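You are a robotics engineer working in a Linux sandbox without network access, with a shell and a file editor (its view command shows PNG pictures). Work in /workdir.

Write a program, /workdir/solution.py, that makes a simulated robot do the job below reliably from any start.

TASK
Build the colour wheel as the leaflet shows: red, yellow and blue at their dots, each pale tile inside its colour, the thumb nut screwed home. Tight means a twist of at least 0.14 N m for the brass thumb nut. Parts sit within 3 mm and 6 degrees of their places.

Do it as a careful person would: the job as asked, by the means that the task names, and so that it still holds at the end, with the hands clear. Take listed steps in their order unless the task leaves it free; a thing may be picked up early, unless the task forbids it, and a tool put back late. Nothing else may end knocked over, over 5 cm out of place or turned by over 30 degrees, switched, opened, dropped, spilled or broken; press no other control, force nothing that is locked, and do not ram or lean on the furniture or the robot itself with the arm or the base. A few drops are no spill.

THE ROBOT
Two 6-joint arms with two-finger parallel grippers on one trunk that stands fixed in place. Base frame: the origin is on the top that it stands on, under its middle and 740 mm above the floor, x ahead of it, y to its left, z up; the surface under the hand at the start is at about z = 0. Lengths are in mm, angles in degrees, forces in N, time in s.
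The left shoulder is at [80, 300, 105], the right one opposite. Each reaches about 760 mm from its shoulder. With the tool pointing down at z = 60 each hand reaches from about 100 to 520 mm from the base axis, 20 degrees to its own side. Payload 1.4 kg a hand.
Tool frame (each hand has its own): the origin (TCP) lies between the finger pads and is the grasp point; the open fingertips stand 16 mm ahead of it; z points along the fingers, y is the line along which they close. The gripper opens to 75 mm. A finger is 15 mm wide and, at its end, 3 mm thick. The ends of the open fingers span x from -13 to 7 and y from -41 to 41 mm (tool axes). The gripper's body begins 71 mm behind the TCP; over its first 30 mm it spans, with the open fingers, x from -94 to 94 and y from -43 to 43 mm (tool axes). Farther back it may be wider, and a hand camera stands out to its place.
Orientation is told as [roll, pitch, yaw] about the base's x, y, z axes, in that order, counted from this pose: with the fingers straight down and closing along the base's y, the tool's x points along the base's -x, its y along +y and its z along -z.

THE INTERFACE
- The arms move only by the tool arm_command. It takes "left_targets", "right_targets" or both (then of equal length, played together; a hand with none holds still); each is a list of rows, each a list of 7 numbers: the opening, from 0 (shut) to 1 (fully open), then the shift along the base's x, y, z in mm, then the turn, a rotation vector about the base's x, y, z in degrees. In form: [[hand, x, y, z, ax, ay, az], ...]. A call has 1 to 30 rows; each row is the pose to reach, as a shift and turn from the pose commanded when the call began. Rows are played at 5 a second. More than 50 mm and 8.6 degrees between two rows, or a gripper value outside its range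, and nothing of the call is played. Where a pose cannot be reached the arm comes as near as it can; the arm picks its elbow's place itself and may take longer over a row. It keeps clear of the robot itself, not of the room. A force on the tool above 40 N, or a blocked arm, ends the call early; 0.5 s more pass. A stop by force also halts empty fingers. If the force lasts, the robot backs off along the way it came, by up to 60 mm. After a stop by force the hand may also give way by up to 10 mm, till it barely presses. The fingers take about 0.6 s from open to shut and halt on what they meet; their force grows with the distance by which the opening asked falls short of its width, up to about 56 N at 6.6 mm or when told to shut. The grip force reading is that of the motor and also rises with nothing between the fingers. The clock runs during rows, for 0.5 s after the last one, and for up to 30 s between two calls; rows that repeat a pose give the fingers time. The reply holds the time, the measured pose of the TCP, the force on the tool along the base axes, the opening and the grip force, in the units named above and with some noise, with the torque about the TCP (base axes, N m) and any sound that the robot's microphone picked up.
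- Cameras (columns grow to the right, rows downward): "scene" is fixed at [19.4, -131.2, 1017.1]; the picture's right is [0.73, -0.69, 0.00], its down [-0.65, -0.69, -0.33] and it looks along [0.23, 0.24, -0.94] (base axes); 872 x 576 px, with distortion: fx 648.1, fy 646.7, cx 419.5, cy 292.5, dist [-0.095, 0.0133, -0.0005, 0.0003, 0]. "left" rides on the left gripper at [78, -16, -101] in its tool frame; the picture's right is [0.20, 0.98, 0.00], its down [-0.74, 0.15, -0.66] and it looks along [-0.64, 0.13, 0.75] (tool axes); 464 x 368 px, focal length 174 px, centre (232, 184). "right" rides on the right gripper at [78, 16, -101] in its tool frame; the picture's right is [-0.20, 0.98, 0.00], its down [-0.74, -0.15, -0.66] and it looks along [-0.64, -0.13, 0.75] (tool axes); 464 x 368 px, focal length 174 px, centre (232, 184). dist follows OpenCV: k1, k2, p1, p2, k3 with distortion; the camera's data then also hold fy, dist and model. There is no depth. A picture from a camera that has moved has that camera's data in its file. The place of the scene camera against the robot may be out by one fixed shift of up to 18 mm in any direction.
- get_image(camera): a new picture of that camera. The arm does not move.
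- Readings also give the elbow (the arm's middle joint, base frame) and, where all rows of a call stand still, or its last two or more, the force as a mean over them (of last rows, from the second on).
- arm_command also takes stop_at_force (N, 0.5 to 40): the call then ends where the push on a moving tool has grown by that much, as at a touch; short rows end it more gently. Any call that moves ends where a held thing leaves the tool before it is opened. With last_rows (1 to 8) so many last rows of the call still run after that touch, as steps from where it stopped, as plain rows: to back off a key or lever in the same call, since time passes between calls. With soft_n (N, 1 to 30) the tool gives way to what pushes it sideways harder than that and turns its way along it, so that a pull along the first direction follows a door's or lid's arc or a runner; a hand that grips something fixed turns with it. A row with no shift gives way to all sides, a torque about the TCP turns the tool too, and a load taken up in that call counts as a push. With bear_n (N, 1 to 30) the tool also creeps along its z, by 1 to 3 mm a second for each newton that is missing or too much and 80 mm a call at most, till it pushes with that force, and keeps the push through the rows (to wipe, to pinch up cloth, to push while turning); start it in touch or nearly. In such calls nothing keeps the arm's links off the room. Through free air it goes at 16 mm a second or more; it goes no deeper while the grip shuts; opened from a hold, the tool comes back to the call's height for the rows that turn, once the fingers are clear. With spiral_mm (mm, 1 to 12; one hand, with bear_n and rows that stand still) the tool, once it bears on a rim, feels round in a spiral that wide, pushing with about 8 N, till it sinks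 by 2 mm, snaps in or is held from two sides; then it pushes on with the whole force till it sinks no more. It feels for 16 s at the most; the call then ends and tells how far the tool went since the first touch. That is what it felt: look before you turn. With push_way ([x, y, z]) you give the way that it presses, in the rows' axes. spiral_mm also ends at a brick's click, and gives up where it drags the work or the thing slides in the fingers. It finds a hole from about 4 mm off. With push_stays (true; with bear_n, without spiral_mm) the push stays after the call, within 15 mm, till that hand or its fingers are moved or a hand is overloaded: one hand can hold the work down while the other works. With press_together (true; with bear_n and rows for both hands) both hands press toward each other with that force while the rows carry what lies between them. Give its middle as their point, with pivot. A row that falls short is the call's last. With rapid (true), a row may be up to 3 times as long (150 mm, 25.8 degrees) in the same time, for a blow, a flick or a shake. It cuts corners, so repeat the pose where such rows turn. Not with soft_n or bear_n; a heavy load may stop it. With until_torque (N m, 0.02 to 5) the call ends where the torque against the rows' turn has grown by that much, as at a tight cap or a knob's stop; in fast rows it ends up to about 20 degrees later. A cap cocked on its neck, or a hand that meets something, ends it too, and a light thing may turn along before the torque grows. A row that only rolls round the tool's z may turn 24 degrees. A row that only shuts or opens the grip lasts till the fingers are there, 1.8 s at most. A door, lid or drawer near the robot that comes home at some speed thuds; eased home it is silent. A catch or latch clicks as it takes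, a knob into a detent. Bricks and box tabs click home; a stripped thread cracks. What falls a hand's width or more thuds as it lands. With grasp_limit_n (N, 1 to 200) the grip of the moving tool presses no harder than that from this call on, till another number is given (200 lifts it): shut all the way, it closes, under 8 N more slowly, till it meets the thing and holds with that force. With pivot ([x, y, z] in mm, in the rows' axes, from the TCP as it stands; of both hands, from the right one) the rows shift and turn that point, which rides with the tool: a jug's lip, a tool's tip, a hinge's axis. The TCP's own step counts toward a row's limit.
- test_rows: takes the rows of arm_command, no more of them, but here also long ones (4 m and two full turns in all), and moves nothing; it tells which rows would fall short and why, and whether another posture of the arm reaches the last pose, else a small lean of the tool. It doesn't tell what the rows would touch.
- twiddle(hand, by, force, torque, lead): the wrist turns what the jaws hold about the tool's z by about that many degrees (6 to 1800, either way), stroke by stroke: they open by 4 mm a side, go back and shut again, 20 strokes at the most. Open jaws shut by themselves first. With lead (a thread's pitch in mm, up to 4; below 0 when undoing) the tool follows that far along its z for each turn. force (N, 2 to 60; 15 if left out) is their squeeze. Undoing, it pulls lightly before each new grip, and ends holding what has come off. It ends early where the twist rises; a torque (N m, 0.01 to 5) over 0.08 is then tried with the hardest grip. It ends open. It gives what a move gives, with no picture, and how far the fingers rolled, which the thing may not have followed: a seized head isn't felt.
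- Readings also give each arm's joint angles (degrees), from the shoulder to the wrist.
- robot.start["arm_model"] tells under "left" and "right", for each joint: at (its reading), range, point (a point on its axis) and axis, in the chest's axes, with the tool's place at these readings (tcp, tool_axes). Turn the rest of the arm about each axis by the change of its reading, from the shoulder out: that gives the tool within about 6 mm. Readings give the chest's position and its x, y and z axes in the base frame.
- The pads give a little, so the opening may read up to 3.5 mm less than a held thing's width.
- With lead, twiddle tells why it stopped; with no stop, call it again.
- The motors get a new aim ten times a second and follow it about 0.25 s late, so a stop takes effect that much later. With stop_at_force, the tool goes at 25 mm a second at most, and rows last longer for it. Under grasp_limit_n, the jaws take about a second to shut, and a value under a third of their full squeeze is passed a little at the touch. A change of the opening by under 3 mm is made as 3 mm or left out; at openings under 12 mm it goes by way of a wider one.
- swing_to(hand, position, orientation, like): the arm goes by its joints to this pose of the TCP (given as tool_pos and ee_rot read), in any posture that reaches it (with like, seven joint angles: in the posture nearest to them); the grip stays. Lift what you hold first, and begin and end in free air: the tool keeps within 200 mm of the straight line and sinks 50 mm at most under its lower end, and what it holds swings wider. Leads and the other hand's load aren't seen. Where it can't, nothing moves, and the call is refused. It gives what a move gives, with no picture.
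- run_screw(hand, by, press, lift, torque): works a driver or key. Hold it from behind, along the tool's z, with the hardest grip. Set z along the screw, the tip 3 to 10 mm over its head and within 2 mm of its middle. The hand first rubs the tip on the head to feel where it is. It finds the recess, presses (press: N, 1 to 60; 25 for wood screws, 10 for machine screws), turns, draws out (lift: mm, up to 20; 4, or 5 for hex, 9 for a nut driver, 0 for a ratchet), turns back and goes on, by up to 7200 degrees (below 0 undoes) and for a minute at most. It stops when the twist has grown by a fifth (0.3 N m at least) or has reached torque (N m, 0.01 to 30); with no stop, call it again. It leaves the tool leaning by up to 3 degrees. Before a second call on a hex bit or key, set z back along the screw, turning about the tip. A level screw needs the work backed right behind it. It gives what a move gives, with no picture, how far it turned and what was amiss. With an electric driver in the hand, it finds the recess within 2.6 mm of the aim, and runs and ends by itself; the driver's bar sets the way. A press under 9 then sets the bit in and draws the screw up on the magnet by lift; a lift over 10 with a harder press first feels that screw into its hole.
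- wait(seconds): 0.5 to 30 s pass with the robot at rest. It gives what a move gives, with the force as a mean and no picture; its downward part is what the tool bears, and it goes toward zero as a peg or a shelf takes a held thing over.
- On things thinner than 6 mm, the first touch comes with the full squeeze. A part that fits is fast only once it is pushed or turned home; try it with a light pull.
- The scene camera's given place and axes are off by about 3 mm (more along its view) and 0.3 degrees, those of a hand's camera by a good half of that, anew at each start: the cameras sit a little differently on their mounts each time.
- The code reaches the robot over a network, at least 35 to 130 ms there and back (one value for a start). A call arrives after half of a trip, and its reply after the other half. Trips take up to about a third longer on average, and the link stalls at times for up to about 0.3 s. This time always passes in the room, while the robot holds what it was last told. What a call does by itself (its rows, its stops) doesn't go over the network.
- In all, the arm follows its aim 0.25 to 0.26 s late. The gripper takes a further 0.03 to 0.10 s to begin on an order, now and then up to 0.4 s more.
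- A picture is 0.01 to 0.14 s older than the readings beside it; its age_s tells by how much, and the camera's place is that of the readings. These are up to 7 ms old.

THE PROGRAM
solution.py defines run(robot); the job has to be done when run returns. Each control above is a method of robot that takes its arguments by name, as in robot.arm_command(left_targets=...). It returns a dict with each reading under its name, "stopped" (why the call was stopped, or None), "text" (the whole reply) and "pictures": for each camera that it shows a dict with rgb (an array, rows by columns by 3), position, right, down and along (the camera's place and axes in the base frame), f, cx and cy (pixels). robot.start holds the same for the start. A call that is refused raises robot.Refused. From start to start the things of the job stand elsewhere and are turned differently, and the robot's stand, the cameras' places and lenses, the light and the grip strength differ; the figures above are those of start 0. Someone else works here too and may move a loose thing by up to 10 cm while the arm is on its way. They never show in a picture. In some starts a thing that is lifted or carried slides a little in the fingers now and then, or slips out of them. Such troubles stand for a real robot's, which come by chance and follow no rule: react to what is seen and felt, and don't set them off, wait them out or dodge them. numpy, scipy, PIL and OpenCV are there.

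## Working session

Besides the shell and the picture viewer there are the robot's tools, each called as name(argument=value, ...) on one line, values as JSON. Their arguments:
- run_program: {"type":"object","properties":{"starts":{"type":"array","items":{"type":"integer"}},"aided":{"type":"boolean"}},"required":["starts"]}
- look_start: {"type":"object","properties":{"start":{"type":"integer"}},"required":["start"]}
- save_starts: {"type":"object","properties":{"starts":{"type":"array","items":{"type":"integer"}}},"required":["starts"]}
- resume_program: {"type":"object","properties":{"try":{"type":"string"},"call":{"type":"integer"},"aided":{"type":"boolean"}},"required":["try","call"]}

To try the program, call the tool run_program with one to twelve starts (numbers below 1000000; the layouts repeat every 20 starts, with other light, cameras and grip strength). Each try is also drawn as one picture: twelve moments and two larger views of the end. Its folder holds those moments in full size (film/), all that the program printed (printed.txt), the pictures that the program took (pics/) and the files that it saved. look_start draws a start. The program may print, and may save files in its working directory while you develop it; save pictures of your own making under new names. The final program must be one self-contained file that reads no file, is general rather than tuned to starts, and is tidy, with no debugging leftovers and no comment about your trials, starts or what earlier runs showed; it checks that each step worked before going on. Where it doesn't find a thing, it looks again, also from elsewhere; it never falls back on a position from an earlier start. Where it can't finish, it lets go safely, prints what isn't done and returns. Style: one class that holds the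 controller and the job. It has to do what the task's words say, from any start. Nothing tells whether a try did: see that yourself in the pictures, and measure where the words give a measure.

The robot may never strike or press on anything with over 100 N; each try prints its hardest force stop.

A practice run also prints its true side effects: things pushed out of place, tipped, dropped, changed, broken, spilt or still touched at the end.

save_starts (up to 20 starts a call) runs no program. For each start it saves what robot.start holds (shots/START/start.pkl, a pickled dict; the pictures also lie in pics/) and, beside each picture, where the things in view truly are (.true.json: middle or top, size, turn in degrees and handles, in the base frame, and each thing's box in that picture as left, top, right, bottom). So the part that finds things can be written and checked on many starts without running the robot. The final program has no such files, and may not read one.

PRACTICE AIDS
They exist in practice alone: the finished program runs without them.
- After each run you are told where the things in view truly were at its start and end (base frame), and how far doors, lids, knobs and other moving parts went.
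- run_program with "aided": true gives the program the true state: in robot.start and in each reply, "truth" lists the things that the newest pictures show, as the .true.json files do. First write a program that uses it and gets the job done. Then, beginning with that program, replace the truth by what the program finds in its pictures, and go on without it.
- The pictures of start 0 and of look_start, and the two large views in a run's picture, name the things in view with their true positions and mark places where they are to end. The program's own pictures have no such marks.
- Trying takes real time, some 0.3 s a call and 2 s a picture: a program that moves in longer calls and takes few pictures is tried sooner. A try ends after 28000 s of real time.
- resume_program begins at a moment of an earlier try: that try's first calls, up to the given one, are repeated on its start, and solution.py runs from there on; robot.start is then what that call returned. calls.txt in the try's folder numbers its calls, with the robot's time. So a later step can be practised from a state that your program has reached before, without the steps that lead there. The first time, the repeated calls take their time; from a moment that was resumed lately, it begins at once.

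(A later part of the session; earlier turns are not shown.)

View /workdir/tmp/a.png

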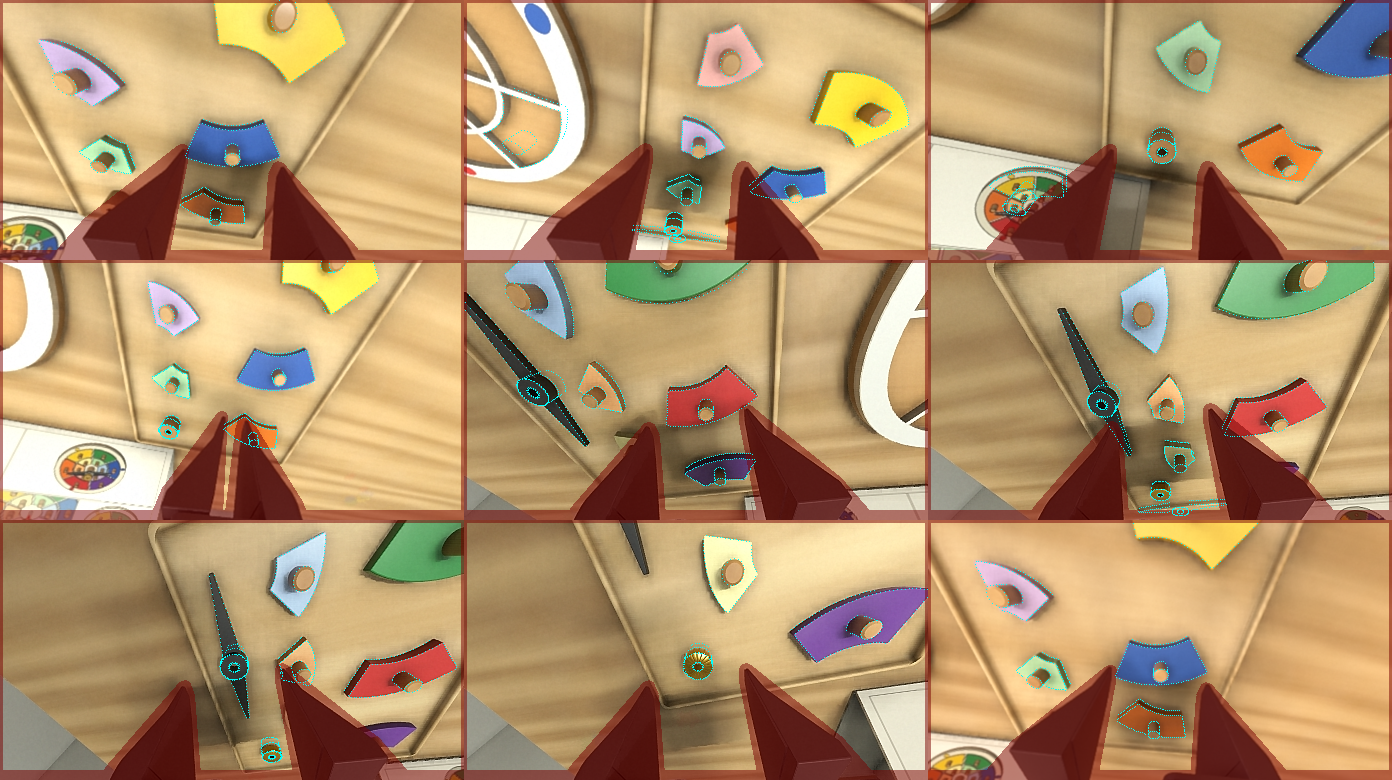

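```bash
cd /workdir && ls -la . src runs && cat src/a_head.py
```

```text
.:
total 84
drwxr-xr-x  8 agent agent 4096 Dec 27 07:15 .
drwxr-xr-x 22 root  root  4096 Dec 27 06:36 ..
-rw-r--r--  1 agent agent 6688 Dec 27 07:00 bundle.py
-rw-r--r--  1 agent agent 1548 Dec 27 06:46 dev.py
-rw-r--r--  1 agent agent 1389 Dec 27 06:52 exp_body.py
-rw-r--r--  1 agent agent 1534 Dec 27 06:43 exp_lib.py
-rw-r--r--  1 agent agent 3577 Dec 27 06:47 fitb.py
-rw-r--r--  1 agent agent 1081 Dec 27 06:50 fitk.py
-rw-r--r--  1 agent agent  664 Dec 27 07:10 fr.py
-rw-r--r--  1 agent agent 1803 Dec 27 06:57 geo.py
-rw-r--r--  1 agent agent 1924 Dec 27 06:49 kin.py
drwxr-xr-x  2 agent agent 4096 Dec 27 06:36 pics
drwxr-xr-x  8 agent agent 4096 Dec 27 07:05 runs
drwxr-xr-x 22 agent agent 4096 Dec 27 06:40 shots
-rw-r--r--  1 agent agent 4336 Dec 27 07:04 solution.py
drwxr-xr-x  2 agent agent 4096 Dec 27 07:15 src
drwxr-xr-x  3 agent agent 4096 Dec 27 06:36 start0
drwxr-xr-x  2 agent agent 4096 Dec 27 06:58 tmp
-rw-r--r--  1 agent agent 1529 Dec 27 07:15 tv.py

runs:
total 32
drwxr-xr-x 8 agent agent 4096 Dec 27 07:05 .
drwxr-xr-x 8 agent agent 4096 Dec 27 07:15 ..
drwxr-xr-x 3 agent agent 4096 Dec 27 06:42 002_start17
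drwxr-xr-x 4 agent agent 4096 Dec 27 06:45 003_start0
drwxr-xr-x 4 agent agent 4096 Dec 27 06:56 004_start13
drwxr-xr-x 4 agent agent 4096 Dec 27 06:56 004_start6
drwxr-xr-x 4 agent agent 4096 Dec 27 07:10 005_start2
drwxr-xr-x 4 agent agent 4096 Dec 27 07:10 005_start5

src:
total 28
drwxr-xr-x 2 agent agent  4096 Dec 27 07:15 .
drwxr-xr-x 8 agent agent  4096 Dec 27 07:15 ..
-rw-r--r-- 1 agent agent 20389 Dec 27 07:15 a_head.py
"""Build the colour wheel: twelve tiles, then spacer, pointer and thumb nut, in the leaflet's order.

The arms' readings are degrees off and their joints stick, so each arm is first calibrated against
the board's white lattice. Parts are found by fitting their edges in the hand cameras' pictures, and
a held part is lined up with its place in one and the same picture. Lengths in mm, angles in radians
unless a name or call says otherwise; a pose is a 4 x 4 matrix.
"""
from types import SimpleNamespace

import cv2
import numpy as np
from scipy.optimize import least_squares
from scipy.spatial.transform import Rotation

DEG = np.pi / 180
DOWN = np.diag([-1.0, 1.0, -1.0, 1.0])      # the tool with its fingers straight down
JOINTS = [0, 1, 3, 4, 5, 6]                 # the readings that belong to real joints
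DITHER = np.array([0.7, 1.2, -1.2, 0.9, 0.7, 0.9]) * DEG    # just beyond each joint's friction
TIP = 16.0                                  # fingertips ahead of the TCP
FINGER = np.array([[5, 0, 16], [-6, 0, 16], [5, 3, 16], [-6, 3, 16], [10, 0, -58], [10, 23, -58],
                   [-62, 0, -58], [-62, 23, -58], [10, 0, -72], [10, 24, -72]], float)

TRAY_Z, POCKET_Z, LATTICE_Z, POST_Z = 4.0, 12.0, 22.0, 69.0
BOARD_RADIUS, DOT_RADIUS = 116.0, 107.0
# Direction of each colour's pocket from the red dot, and the tiles' hues, in degrees.
POCKETS = {"red": 0, "purple": 60, "blue": 120, "green": 180, "yellow": 240, "orange": 300}
HUES = {"red": 358, "orange": 24, "yellow": 54, "green": 132, "blue": 216, "purple": 275}
TILE_ORDER = ["blue", "yellow", "red", "purple", "green", "orange"]


# ---------------------------------------------------------------------------------------- geometry

def pose_of(shift=(0, 0, 0), turn=(0, 0, 0)):
    """The pose with this translation and rotation vector."""
    pose = np.eye(4)
    pose[:3, :3] = cv2.Rodrigues(np.array(turn, float))[0]
    pose[:3, 3] = shift
    return pose


def level_pose(x, y, z, yaw):
    return pose_of((x, y, z), (0, 0, yaw))


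def inverse(pose):
    result = np.eye(4)
    result[:3, :3] = pose[:3, :3].T
    result[:3, 3] = -pose[:3, :3].T @ pose[:3, 3]
    return result


def turn_of(pose):
    return Rotation.from_matrix(pose[:3, :3]).as_rotvec()


def offset_of(pose):
    """Translation and rotation vector as six numbers."""
    return np.r_[pose[:3, 3], turn_of(pose)]


def yaw_of(pose):
    return np.arctan2(pose[1, 0] - pose[0, 1], pose[0, 0] + pose[1, 1])


def tilt_of(pose):
    return np.arccos(np.clip(abs(pose[2, 2]), 0, 1))


def levelled(pose, z):
    return level_pose(pose[0, 3], pose[1, 3], z, yaw_of(pose))


def moved(pose, shift=(0, 0, 0), turn=(0, 0, 0)):
    """The pose turned about its own origin and shifted, both in base axes."""
    result = pose_of(turn=turn) @ pose
    result[:3, 3] = pose[:3, 3] + shift
    return result


def at_height(pose, z):
    return moved(pose, (0, 0, z - pose[2, 3]))


def carry(pose, points):
    return points @ pose[:3, :3].T + pose[:3, 3]


def gap(a, b):
    """Horizontal distance between two poses."""
    return np.hypot(*(a[:2, 3] - b[:2, 3]))


def wrap(angle, period=2 * np.pi):
    return (angle + period / 2) % period - period / 2


def axes_pose(axes, position):
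    u, _, v = np.linalg.svd(np.array(axes, float).T)
    pose = np.eye(4)
    pose[:3, :3] = u @ v
    pose[:3, 3] = position
    return pose


def read_tool(reply, side):
    turn = Rotation.from_euler("xyz", reply[side + "_ee_rot"], degrees=True).as_rotvec()
    return pose_of(reply[side + "_tool_pos"], turn) @ DOWN


def read_camera(picture):
    return axes_pose([picture["right"], picture["down"], picture["along"]], picture["position"])


# ------------------------------------------------------------------------------- shapes of the parts

def fan(first, last, count):
    angles = np.linspace(first, last, count)
    return np.c_[np.cos(angles), np.sin(angles)]


def circle(count):
    return fan(0, 2 * np.pi * (1 - 1 / count), count)


def raised(points, z):
    return np.c_[points, np.full(len(points), float(z))]


def along(normals):
    """Directions of an outline with these outward normals."""
    return raised(np.c_[-normals[:, 1], normals[:, 0]], 0)


def sector_outline(inner, outer, inset, spacing):
    """Points and outward normals of a sixth of a ring, centred on the x axis."""
    points, normals = [], []
    for radius, sign in ((outer, 1), (inner, -1)):
        half = np.pi / 6 - np.arcsin((inset + 1.8) / radius)
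        rays = fan(-half, half, int(2 * half * radius / spacing) + 2)
        points.append(rays * radius)
        normals.append(rays * sign)
    for sign in (1, -1):
        ray, normal = np.array([0.75 ** 0.5, sign * 0.5]), np.array([-0.5, sign * 0.75 ** 0.5])
        radii = np.linspace(inner + 1.8, outer - 1.8, int((outer - inner) / spacing))
        points.append(radii[:, None] * ray - inset * normal)
        normals.append(np.tile(normal, (len(radii), 1)))
    return np.vstack(points), np.vstack(normals)


def blade_outline():
    x = np.linspace(16, 70, 16)
    points = np.c_[x, 9.5 - x / 9]
    normals = np.tile(np.array([1, 9]) / np.hypot(1, 9), (len(x), 1))
    flips = [(1, 1), (1, -1), (-1, 1), (-1, -1)]
    return np.vstack([points * f for f in flips]), np.vstack([normals * f for f in flips])


def make_shape(radius, foot, top, hole, grip_z, period, outline=None, plate=None, seat_radius=0.0):
    """An upright cylinder (knob, hub or body) and perhaps a flat plate; the origin is under the cylinder."""
    points, normals = outline or (circle(24) * radius, circle(24))
    points = points - (seat_radius, 0)
    return SimpleNamespace(radius=radius, foot=foot, top=top, hole=hole, grip_z=grip_z, period=period,
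                           points=points, normals=normals, plate=plate, seat_radius=seat_radius,
                           face=plate[1] if plate else top, span=np.linalg.norm(points, axis=1).max() + 2)


LARGE = make_shape(6.6, 10, 27, 0, 28.5, 2 * np.pi, sector_outline(58.7, 97.3, 2.7, 2.6), (0, 10), 78.0)
SMALL = make_shape(6.6, 10, 27, 0, 28.5, 2 * np.pi, sector_outline(22.7, 53.3, 2.7, 1.8), (0, 10), 38.0)
SPACER = make_shape(11.9, 0, 24, 4.4, 25.0, 0)
POINTER = make_shape(13.0, 0, 14, 5.3, 19.0, np.pi, blade_outline(), (1.5, 8.4))
NUT = make_shape(13.7, 0, 14, 4.2, 19.0, 0)


def part_edges(shape, eye):
    """Points and directions of the edges that show from an eye given in the part's frame."""
    points, directions = [], []

    def add(xy, normals, z, shown):
        points.append(raised(xy[shown], z))
        directions.append(along(normals[shown]))

    def facing(xy, normals):
        return ((eye[:2] - xy) * normals).sum(1) > 0.22 * eye[2]

    if shape.plate:
        xy, normals = shape.points, shape.normals
        for z, shown in ((shape.plate[1], True), (shape.plate[0], facing(xy, normals))):
            sight = (eye[:2] - xy) * (shape.top - z) / (eye[2] - z)
            nearest = np.clip(-(xy * sight).sum(1) / ((sight ** 2).sum(1) + 1e-9), 0, 1)
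            clear = np.linalg.norm(xy + nearest[:, None] * sight, axis=1) > shape.radius + 2
            add(xy, normals, z, shown & clear)
    rays = circle(int(shape.radius * 3))
    add(rays * shape.radius, rays, shape.top, slice(None))
    if shape.hole:
        add(circle(16) * shape.hole, circle(16), shape.top, slice(None))
    if shape is not POINTER:
        add(rays * shape.radius, rays, shape.foot, facing(rays * shape.radius, rays))
        if np.hypot(*eye[:2]) > 0.3 * eye[2]:
            heights = np.arange(shape.foot + 2, shape.top - 1, 2.5)
            flank = np.arccos(min(1, shape.radius / np.hypot(*eye[:2])))
            for angle in np.arctan2(eye[1], eye[0]) + np.array([flank, -flank]):
                points.append(np.c_[np.tile(fan(angle, angle, 1) * shape.radius, (len(heights), 1)), heights])
                directions.append(np.tile([0, 0, 1.0], (len(heights), 1)))
    return np.vstack(points), np.vstack(directions)


def board_edges():
    """Edges of the white lattice and its dots, at z = 0, each running with the white on its left."""
    points, normals = [circle(200) * BOARD_RADIUS], [circle(200)]
    for colour, angle in POCKETS.items():
        turn = level_pose(0, 0, 0, angle * DEG)[:2, :2].T
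        for inner, outer in ((58, 98), (22, 54)):
            xy, out = sector_outline(inner, outer, 2, 3.5)
            points.append(xy @ turn)
            normals.append(-out @ turn)
        if angle % 120 == 0:
            points.append((circle(14) * 6.5 + (DOT_RADIUS, 0)) @ turn)
            normals.append(-circle(14) @ turn)
    return raised(np.vstack(points), 0), along(np.vstack(normals))


BOARD_EDGES = board_edges()


# ------------------------------------------------------------------------------------------ pictures

def project(view, points):
    """Pixels of points given in the base frame; points behind the camera land outside the picture."""
    local = (points - view.pose[:3, 3]) @ view.pose[:3, :3]
    pixels = view.f * local[..., :2] / np.maximum(local[..., 2:], 1) + view.centre
    return np.where(local[..., 2:] > 1, np.clip(pixels, -4000, 4000), -4000.0)


def sample(image, pixels, outside=0):
    pixels = np.atleast_2d(pixels).astype(np.float32)
    grid = pixels.reshape(len(pixels), -1, 2)
    values = cv2.remap(image, grid, None, cv2.INTER_LINEAR, borderMode=cv2.BORDER_CONSTANT,
                       borderValue=(outside,) * 4)
    return values.reshape(pixels.shape[:-1] + image.shape[2:])


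def cover(mask, pixels, margin):
    """Mark the convex hull of these pixels, and a margin round it."""
    hull = cv2.convexHull(np.round(pixels).astype(np.int32))
    cv2.fillConvexPoly(mask, hull, 1)
    cv2.polylines(mask, [hull], True, 1, 2 * margin + 1)


def top_view(view, centre, half, z, scale):
    """The picture laid onto a level plane (rows along x, columns along y), where it's valid, and the grid."""
    steps = np.arange(-half, half, 1 / scale)
    x, y = np.meshgrid(centre[0] + steps, centre[1] + steps, indexing="ij")
    grid = np.stack([x, y, np.full_like(x, z)], -1)
    pixels = project(view, grid)
    return sample(view.image, pixels), sample(view.hidden, pixels, 1) == 0, grid


def peaks(score, count, radius, least):
    """Indices of the highest local maxima."""
    tops = (score == cv2.dilate(score, np.ones((2 * radius + 1,) * 2))) & (score > least)
    places = np.argwhere(tops)
    return [tuple(p) for p in places[np.argsort(-score[tops])[:count]]]


def seek_edges(view, hidden, points, directions, reach, white):
    """Look across each model edge for one in the picture: where it should be, its normal, how far off it is."""
    pixels = project(view, points)
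    usable = sample(hidden, pixels, 1) == 0
    points, pixels = points[usable], pixels[usable]
    if len(points) == 0:
        return points, pixels, pixels, np.zeros(0)
    run = project(view, points + 0.3 * directions[usable]) - pixels
    run /= np.linalg.norm(run, axis=1, keepdims=True) + 1e-9
    normals = np.c_[-run[:, 1], run[:, 0]]
    steps = np.arange(-np.ceil(2 * reach) - 2, np.ceil(2 * reach) + 3) / 2
    line = pixels[:, None] + normals[:, None] * steps[:, None]
    profile = sum(sample(view.image, line + side * run[:, None]) for side in (-1, 0, 1)) / 3
    if white:
        slope = profile[:, :-2].min(2) - profile[:, 2:].min(2)
    else:
        slope = np.linalg.norm(profile[:, :-2] - profile[:, 2:], axis=2)
    slope *= sample(hidden, line[:, 1:-1], 1) == 0
    before, middle, after, steps = slope[:, :-2], slope[:, 1:-1], slope[:, 2:], steps[2:-2]
    strength = np.where((middle >= before) & (middle >= after) & (middle > 5), middle, 0)
    worth = np.sqrt(strength) if white else np.minimum(strength, 30)
    best = np.argmax(worth * np.exp(-0.5 * (steps / reach) ** 2), axis=1)
    a, b, c, found = (values[np.arange(len(best)), best] for values in (before, middle, after, strength))
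    offsets = steps[best] + 0.25 * (a - c) / np.minimum(a - 2 * b + c, -1e-6)
    return points, pixels, normals, np.where(found > 0, offsets, np.nan)


def fit_edges(view, shape, pose, sigma, reaches=(4, 2.5, 1.5, 1.5), hidden=None, prior=None):
    """Refine the pose of a part (or of the board, without a shape) until its edges lie on the picture's.

    sigma is the spread (mm, degrees; in the thing's own axes) round the prior, which is the given pose
    unless named. The result tells how many edge points were in sight and which share of them matched.
    """
    hidden = view.hidden if hidden is None else hidden
    from_prior = inverse(pose if prior is None else prior)
    firmness = np.diag(1 / (np.array(sigma, float) * [1, 1, 1, DEG, DEG, DEG]) ** 2)
    information, share, count = firmness, 0.0, 0
    for reach in reaches:
        local, directions = part_edges(shape, carry(inverse(pose), view.pose[:3, 3])) if shape else BOARD_EDGES
        points, pixels, normals, offsets = seek_edges(view, hidden, carry(pose, local),
                                                      directions @ pose[:3, :3].T, reach, shape is None)
        count, found = len(points), np.isfinite(offsets)
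        if found.sum() < 8:
            return SimpleNamespace(pose=pose, share=0.0, count=count, information=firmness)
        points, normals, offsets = points[found], normals[found], offsets[found]
        seen = carry(inverse(view.pose), points)
        pull = np.c_[normals, -(normals * seen[:, :2]).sum(1) / seen[:, 2]] * view.f / seen[:, 2:]
        pull = pull @ view.pose[:3, :3].T @ pose[:3, :3]
        jacobian = np.c_[pull, np.cross(carry(inverse(pose), points), pull)]
        so_far, step = offset_of(from_prior @ pose), np.zeros(6)
        for width in reach * np.array([1, 0.6, 0.4, 0.3, 0.3]):
            weights = 1 / (1 + ((offsets - jacobian @ step) / width) ** 2) / (0.4 * reach) ** 2
            information = jacobian.T @ (jacobian * weights[:, None]) + firmness
            step = np.linalg.solve(information, jacobian.T @ (weights * offsets) - firmness @ so_far)
        pose = pose @ pose_of(step[:3], step[3:])
        share = (abs(offsets - jacobian @ step) < 0.7).sum() / count
    return SimpleNamespace(pose=pose, share=share, count=count, information=information)


def colour_of(view, shape, pose):
    """Hue (degrees), saturation and brightness (0 to 1) of a part's upper face."""
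    if shape.plate:
        xy = shape.points - shape.normals * (1.0 if shape is POINTER else 3.0)
    else:
        xy = shape.normals * (shape.radius + shape.hole) / 2
    pixels = project(view, carry(pose, raised(xy, shape.face)))
    shown = sample(view.hidden, pixels, 1) == 0
    if not shown.any():
        return np.zeros(3)
    rgb = np.median(sample(view.image, pixels[shown]), axis=0) / 255
    return cv2.cvtColor(rgb.astype(np.float32).reshape(1, 1, 3), cv2.COLOR_RGB2HSV).ravel()


def spot_parts(view, shape, floor, centre, half, count):
    """Things of this shape lying on a floor near the centre, the best matches first."""
    scale = 0.7
    image, valid, grid = top_view(view, centre, half + shape.span, floor + shape.face, scale)
    dx, dy = (cv2.Sobel(image, cv2.CV_32F, *order) / 8 for order in ((0, 1), (1, 0)))
    weight = cv2.erode(valid.astype(np.uint8), np.ones((3, 3))) / ((dx ** 2 + dy ** 2).sum(2) + 40)
    fields = [cv2.GaussianBlur((field.sum(2) * weight).astype(np.float32), (0, 0), 0.9)
              for field in (dx ** 2 - dy ** 2, 2 * dx * dy)]
    points, normals = shape.points, shape.normals
    if shape.hole:
        points, normals = np.vstack([points, circle(8) * shape.hole]), np.vstack([normals, circle(8)])
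    middle = int(shape.span * scale) + 1
    yaws = np.arange(0, shape.period - 1e-6, 3.5 / shape.span) if shape.period else [0.0]
    best, best_yaw = np.zeros(valid.shape, np.float32), np.zeros(valid.shape)
    for yaw in yaws:
        turn = level_pose(0, 0, 0, yaw)[:2, :2].T
        cells = tuple(np.round(points @ turn * scale).astype(int).T + middle)
        doubled = 2 * (np.arctan2(normals[:, 1], normals[:, 0]) + yaw)
        score = 0
        for field, wave in zip(fields, (np.cos, np.sin)):
            kernel = np.zeros((2 * middle + 1,) * 2, np.float32)
            np.add.at(kernel, cells, wave(doubled) / len(points))
            score = score + cv2.filter2D(field, -1, kernel, borderType=cv2.BORDER_CONSTANT)
        best_yaw[score > best] = yaw
        best = np.maximum(best, score)
    fits = []
    for cell in peaks(best, count, 2, 0.2):
        away = np.r_[grid[cell][:2] - view.pose[:2, 3], 0] / (view.pose[2, 3] - floor)
        for slide in (0, 5):
            start = level_pose(*(np.r_[grid[cell][:2], floor] + slide * away), best_yaw[cell])
            fits.append(fit_edges(view, shape, start, (20, 20, 1.5, 0.7, 0.7, 20), (3, 2, 1.5)))
    found = []
    for fit in sorted(fits, key=lambda fit: -fit.share):
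        if fit.share > 0.45 and fit.count > 30 and all(gap(fit.pose, other.pose) > 18 for other in found):
            fit.colour = colour_of(view, shape, fit.pose)
            found.append(fit)
    return found


def turn_to_dots(view, pose):
    """The board's pose turned in sixths till its x axis points at the red dot, and how clear that is."""
    rays = raised(circle(6) * DOT_RADIUS, 0)
    pixels = project(view, carry(pose, rays))
    beside = project(view, carry(pose @ level_pose(0, 0, 0, 8 * DEG), rays))
    shown = (sample(view.hidden, pixels, 1) == 0) & (sample(view.hidden, beside, 1) == 0)
    ratio = (sample(view.image, pixels) + 5) / (sample(view.image, beside) + 5)
    tints = np.array([[1, 0.3, 0.3], [1, 1, 1], [0.35, 0.5, 0.95], [1, 1, 1], [1, 0.95, 0.35], [1, 1, 1]])
    ratio /= ratio.max(1, keepdims=True)
    misfit = [(((np.roll(ratio, -k, 0) - tints) ** 2).sum(1) * np.roll(shown, -k)).sum() for k in range(6)]
    first, second = np.argsort(misfit)[:2]
    return pose @ level_pose(0, 0, 0, first * np.pi / 3), misfit[second] - misfit[first]


def spot_board(view, pivot, tilts):
    """Search a whole picture for the board, allowing for a hand that leans by these tilts about the pivot."""
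    scale, trials = 0.4, []
    radii = np.hypot(*np.mgrid[-52:53, -52:53]) / scale
    rim, around = (radii > 99) & (radii < 115), (abs(radii - DOT_RADIUS) > 11) & (abs(radii - DOT_RADIUS) < 21)
    for tilt in tilts:
        lean = pose_of(pivot, np.r_[tilt, 0]) @ pose_of(-pivot)
        leaning = SimpleNamespace(**{**vars(view), "pose": lean @ view.pose})
        image, valid, grid = top_view(leaning, pivot, 400, LATTICE_Z, scale)
        whiteness = image.min(2) / (image.max(2) + 30) * valid
        sums = [[cv2.filter2D(layer.astype(np.float32), -1, (band / band.sum()).astype(np.float32),
                              borderType=cv2.BORDER_CONSTANT) for layer in (whiteness, valid)]
                for band in (rim, around)]
        (inside, inside_seen), (outside, outside_seen) = sums
        score = (inside / (inside_seen + 1e-3) - outside / (outside_seen + 1e-3)) * np.sqrt(abs(inside_seen))
        score[np.minimum(inside_seen, outside_seen) < 0.25] = 0
        trials += [(score[cell], inverse(lean), grid[cell]) for cell in peaks(score, 2, 8, 0.03)]
    spread = 0.7 if len(tilts) == 1 else 4
    sigma, fits = (30, 30, 4 * spread, spread, spread, 30), []
    for _, unlean, centre in sorted(trials, key=lambda trial: -trial[0])[:4]:
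        for yaw in np.arange(0, 60, 10) * DEG:
            fits.append(fit_edges(view, None, unlean @ level_pose(*centre, yaw), sigma, (9, 6, 4, 2.5, 1.5)))
    best = max(fits, key=lambda fit: fit.share * fit.count, default=None)
    if best is None or best.share < 0.5 or best.count < 150:
        return None
    pose, clarity = turn_to_dots(view, best.pose)
    return fit_edges(view, None, pose, sigma, (2, 1.5)) if clarity > 0.12 else None


def make_view(picture, pose, tool, opening):
    """A hand camera's picture with its true pose, and the pixels that the gripper hides."""
    image = cv2.GaussianBlur(np.asarray(picture["rgb"], np.float32), (0, 0), 0.6)
    view = SimpleNamespace(image=image, pose=pose, f=picture["f"],
                           centre=np.array([picture["cx"], picture["cy"]]) - 0.5,
                           hidden=np.ones(image.shape[:2], np.uint8))
    view.hidden[3:int(0.68 * len(image)), 3:-3] = 0
    for side in (1, -1):
        cover(view.hidden, project(view, carry(tool, (FINGER + (0, opening / 2, 0)) * (1, side, 1))), 3)
    return view
```

```bash
cd /workdir && cat kin.py dev.py exp_lib.py fitk.py tv.py
```

```text
from dev import *
np.set_printoptions(precision=2,suppress=True,linewidth=170)
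J=[0,1,3,4,5,6]
class Kin:
    def __init__(s,start,h):
        m=start['arm_model'][h]; s.h=h
        s.at=np.radians(np.array(m['at'])[J]); s.ax=np.array(m['axis'])[J]; s.ax/=np.linalg.norm(s.ax,axis=1)[:,None]
        s.pt=np.array(m['point'])[J]+start['chest position']
        s.T0=np.eye(4); A=np.array(m['tool_axes']).T; u,_,v=np.linalg.svd(A); s.T0[:3,:3]=u@v; s.T0[:3,3]=np.array(m['tcp'])+start['chest position']
    def fk(s,q,jac=False):
        T=np.eye(4); ax=[];pt=[]
        for a,p,d in zip(s.ax,s.pt,q-s.at):
            ax.append(T[:3,:3]@a); pt.append(T[:3,:3]@p+T[:3,3])
            M=np.eye(4); M[:3,:3]=cv2.Rodrigues(a*d)[0]; M[:3,3]=p-M[:3,:3]@p; T=T@M
        T=T@s.T0
        if jac:
            ax=np.array(ax); return T,np.vstack([np.cross(ax,T[:3,3]-np.array(pt)).T,ax.T])
        return T
    def ik(s,T,q):
        q=q.copy()
        for i in range(30):
            C,Jm=s.fk(q,True); e=np.r_[T[:3,3]-C[:3,3],cv2.Rodrigues(T[:3,:3]@C[:3,:3].T)[0].ravel()]
            q+=np.linalg.solve(Jm,e)
            if abs(e).max()<1e-6: break
        return q
    def q(s,r): return s.ik(toolT(r,s.h),np.radians(np.array(r[s.h+'_joint angles'])[J]))
if __name__=='__main__':
    log=pickle.load(open('runs/003_start0/log.pkl','rb')); st=log[0][2]; h='left'; K=Kin(st,h)
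    print(toolT(st,h)); print(K.T0)
    C=toolT(st,h)
    for name,k,r in log[1:]:
        if name!='arm_command' or h+'_targets' not in k: continue
        row=np.array(k[h+'_targets'][-1]); C=C.copy(); C[:3,3]+=row[1:4]; C[:3,:3]=Rot.from_rotvec(row[4:],degrees=True).as_matrix()@C[:3,:3]
        q=K.q(r); qc=K.ik(C,q); _,Jm=K.fk(q,True)
        tau=Jm.T@np.r_[np.array(r[h+'_force'])/1000,r[h+'_ft_torque']]
        print('%5.1f'%r['time_s'],np.degrees(q),abs(np.degrees(q)-np.array(r[h+'_joint angles'])[J]).max().round(2),np.degrees(qc-q),tau[:3])
import numpy as np, cv2, pickle
from scipy.spatial.transform import Rotation as Rot
from scipy.optimize import least_squares
from scipy.ndimage import map_coordinates
R0=np.diag([-1.,1,-1])
def camT(p):
    R=np.array([p['right'],p['down'],p['along']],float).T
    u,_,v=np.linalg.svd(R); T=np.eye(4); T[:3,:3]=u@v; T[:3,3]=p['position']; return T
def se3(v):
    T=np.eye(4); T[:3,:3]=Rot.from_rotvec(v[3:6]).as_matrix(); T[:3,3]=v[:3]; return T
def log3(T): return np.r_[T[:3,3],Rot.from_matrix(T[:3,:3]).as_rotvec()]
def proj(p,T,P):
    q=(P-T[:3,3])@T[:3,:3]; x=q[...,0]/q[...,2]; y=q[...,1]/q[...,2]
    if 'dist' in p:
        k1,k2,p1,p2,k3=p['dist']; r=x*x+y*y; d=1+k1*r+k2*r*r+k3*r**3
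        x,y=x*d+2*p1*x*y+p2*(r+2*x*x),y*d+p1*(r+2*y*y)+2*p2*x*y
    return np.stack([p['f']*x+p['cx'],p.get('fy',p['f'])*y+p['cy']],-1)
def top(p,T,c,half,z,s):
    g=np.arange(-half,half,1/s); Y,X_=np.meshgrid(-g,-g)
    P=np.stack([X_+c[0],Y+c[1],np.full_like(Y,z)],-1)
    uv=proj(p,T,P).astype(np.float32)
    return cv2.remap(p['rgb'],uv[...,0],uv[...,1],cv2.INTER_CUBIC)
def pics(path):
    log=pickle.load(open(path,'rb')); out=[]; last=None
    for name,k,rep in log:
        if 'left_tool_pos' in rep: last=rep
        if name=='get_image':
            out.append((k['camera'],rep['pictures'][k['camera']],last))
    return out
def toolT(r,h):
    T=np.eye(4); T[:3,:3]=Rot.from_euler('xyz',r[h+'_ee_rot'],degrees=True).as_matrix()@R0; T[:3,3]=r[h+'_tool_pos']; return T
def save(n,im): cv2.imwrite('tmp/'+n,np.ascontiguousarray(im[...,::-1]))
import numpy as np, pickle, time
from scipy.spatial.transform import Rotation as Rot
R0=np.diag([-1.,1,-1])
class X:
    def __init__(s,robot):
        s.r=robot; s.last=robot.start; s.log=[('start',{},robot.start)]; s.g={'left':1.,'right':1.}
    def call(s,name,**k):
        t=time.time()
        rep=getattr(s.r,name)(**k)
        s.log.append((name,k,rep))
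        if 'left_tool_pos' in rep: s.last=rep
        return rep
    def pose(s,h):
        return np.array(s.last[h+'_tool_pos']), Rot.from_euler('xyz',s.last[h+'_ee_rot'],degrees=True)
    def rel(s,h,d=(0,0,0),rv=(0,0,0),g=None,step=30,astep=8,hold=0,**k):
        d=np.array(d,float); rv=np.array(rv,float)
        if g is not None: s.g[h]=g
        n=int(max(1,np.ceil(np.linalg.norm(d)/step),np.ceil(np.linalg.norm(rv)/astep)))
        rows=[[s.g[h],*map(float,d*(i+1)/n),*map(float,rv*(i+1)/n)] for i in range(n)]
        rows+=[rows[-1]]*hold
        return s.call('arm_command',**{h+'_targets':rows},**k)
    def go(s,h,p,rpy=(0,0,0),n=1,**k):
        for i in range(n):
            p0,r0=s.pose(h)
            rep=s.rel(h,np.array(p)-p0,(Rot.from_euler('xyz',rpy,degrees=True)*r0.inv()).as_rotvec(degrees=True),**k)
        return rep
    def show(s,h,tag=''):
        l=s.last
        print(tag,l['time_s'],l[h+'_tool_pos'],l[h+'_ee_rot'],'F',l[h+'_force'],l[h+'_ft_torque'],'w',l[h+'_width'],l[h+'_gripper_force'],l[h+'_joint angles'],l['stopped'])
    def pic(s,c): return s.call('get_image',camera=c)
    def save(s): pickle.dump(s.log,open('log.pkl','wb'))
from kin import *
log=pickle.load(open('runs/003_start0/log.pkl','rb')); st=log[0][2]; h='left'; K=Kin(st,h)
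D=pickle.load(open('tmp/poses.pkl','rb'))
X0=np.linalg.inv(toolT(st,h))@camT(st['pictures'][h])
Q=[K.ik(Tn@np.linalg.inv(X0),K.q(r)) for T,Tn,r in D]
C=se3([374,117,0,0,0,0])
def res(v,show=False):
    o=[]
    for (T,Tn,r),q in zip(D,Q):
        Tt=K.fk(q); _,Jm=K.fk(q,True)
        lever=Jm[2]/400
        dq=np.radians(v[:6]+np.r_[0,v[12:15]*lever[1:4],0,0])
        P=K.fk(q+dq)@X0@se3(np.r_[v[6:9],np.radians(v[9:12])])
        Tb=C@se3(np.r_[v[15:18],np.radians(v[18:21])])@np.linalg.inv(C)@T
        a=P@np.linalg.inv(X0); b=Tb@np.linalg.inv(X0)
        e=np.r_[b[:3,3]-a[:3,3],np.degrees(log3(Tb@np.linalg.inv(P))[3:])]
        if show: print(e,np.degrees(q))
        o.append(e/[.5,.5,.3,.08,.08,.15])
    return np.r_[np.concatenate(o),v[:6]/5,v[6:9]/2,v[9:12]/.3,v[12:15]/pr,v[15:18]/tp,v[18:21]/[pt,pt,.5]]
for pr,tp,pt in ((1e-3,1,1e-3),(1e-3,20,1e-3),(2,20,1e-3),(1e-3,20,3),(2,20,3)):
    r=least_squares(res,np.zeros(21)); print(r.x,r.cost)
res(r.x,True)
import pickle,time,sys
exec(open('src/a_head.py').read())
np.set_printoptions(precision=2,suppress=True,linewidth=170)
R=pickle.load(open('tmp/cal.pkl','rb'))
tilts=[np.array([a,b])*DEG for a in (-4,0,4) for b in (-4,0,4)]
ims=[]
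for sn,(o,tr) in R.items():
  for h in o:
    for i,(p,T,r) in enumerate(o[h]):
        p=dict(p,cx=232,cy=184); tool=read_tool(r,h); X=inverse(tool)@read_camera(p)
        if i<3:
            v=make_view(p,read_camera(p),tool,r[h+'_width']); t=time.time(); f=spot_board(v,tool[:3,3],tilts)
            print(sn,h,i,'%.1fs'%(time.time()-t),f and (round(f.share,2),f.count,f.pose[:3,3],turn_of(f.pose)/DEG))
        if i in (3,8,13,18) and not (h=='left' and i==18) or i==25:
            T=moved(T,(0,0,8)); v=make_view(p,T,T@inverse(X),r[h+'_width']); im=p['rgb'].copy(); im[v.hidden>0]//=2; im[v.hidden>0,0]+=60
            for n,s in dict(L=LARGE,S=SMALL,T=SPACER,P=POINTER,N=NUT).items():
                t=time.time(); F=spot_parts(v,s,4,(T@inverse(X))[:2,3],150,12)
                if sn==6: print(sn,h,i,n,'%.1fs'%(time.time()-t),' | '.join('%.2f/%d (%d,%d,%.1f) h%d s%.2f v%.2f'%(f.share,f.count,*f.pose[:3,3],*f.colour) for f in F))
                for f in F:
                    if f.share>.6:
                        for u in project(v,carry(f.pose,part_edges(s,carry(inverse(f.pose),v.pose[:3,3]))[0])): cv2.circle(im,tuple(np.round(u).astype(int)),0,(0,255,255),-1)
            ims.append(im[:260])
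cv2.imwrite('tmp/a.png',np.vstack([np.hstack(ims[k:k+3]) for k in (0,3,6)])[...,::-1])
```

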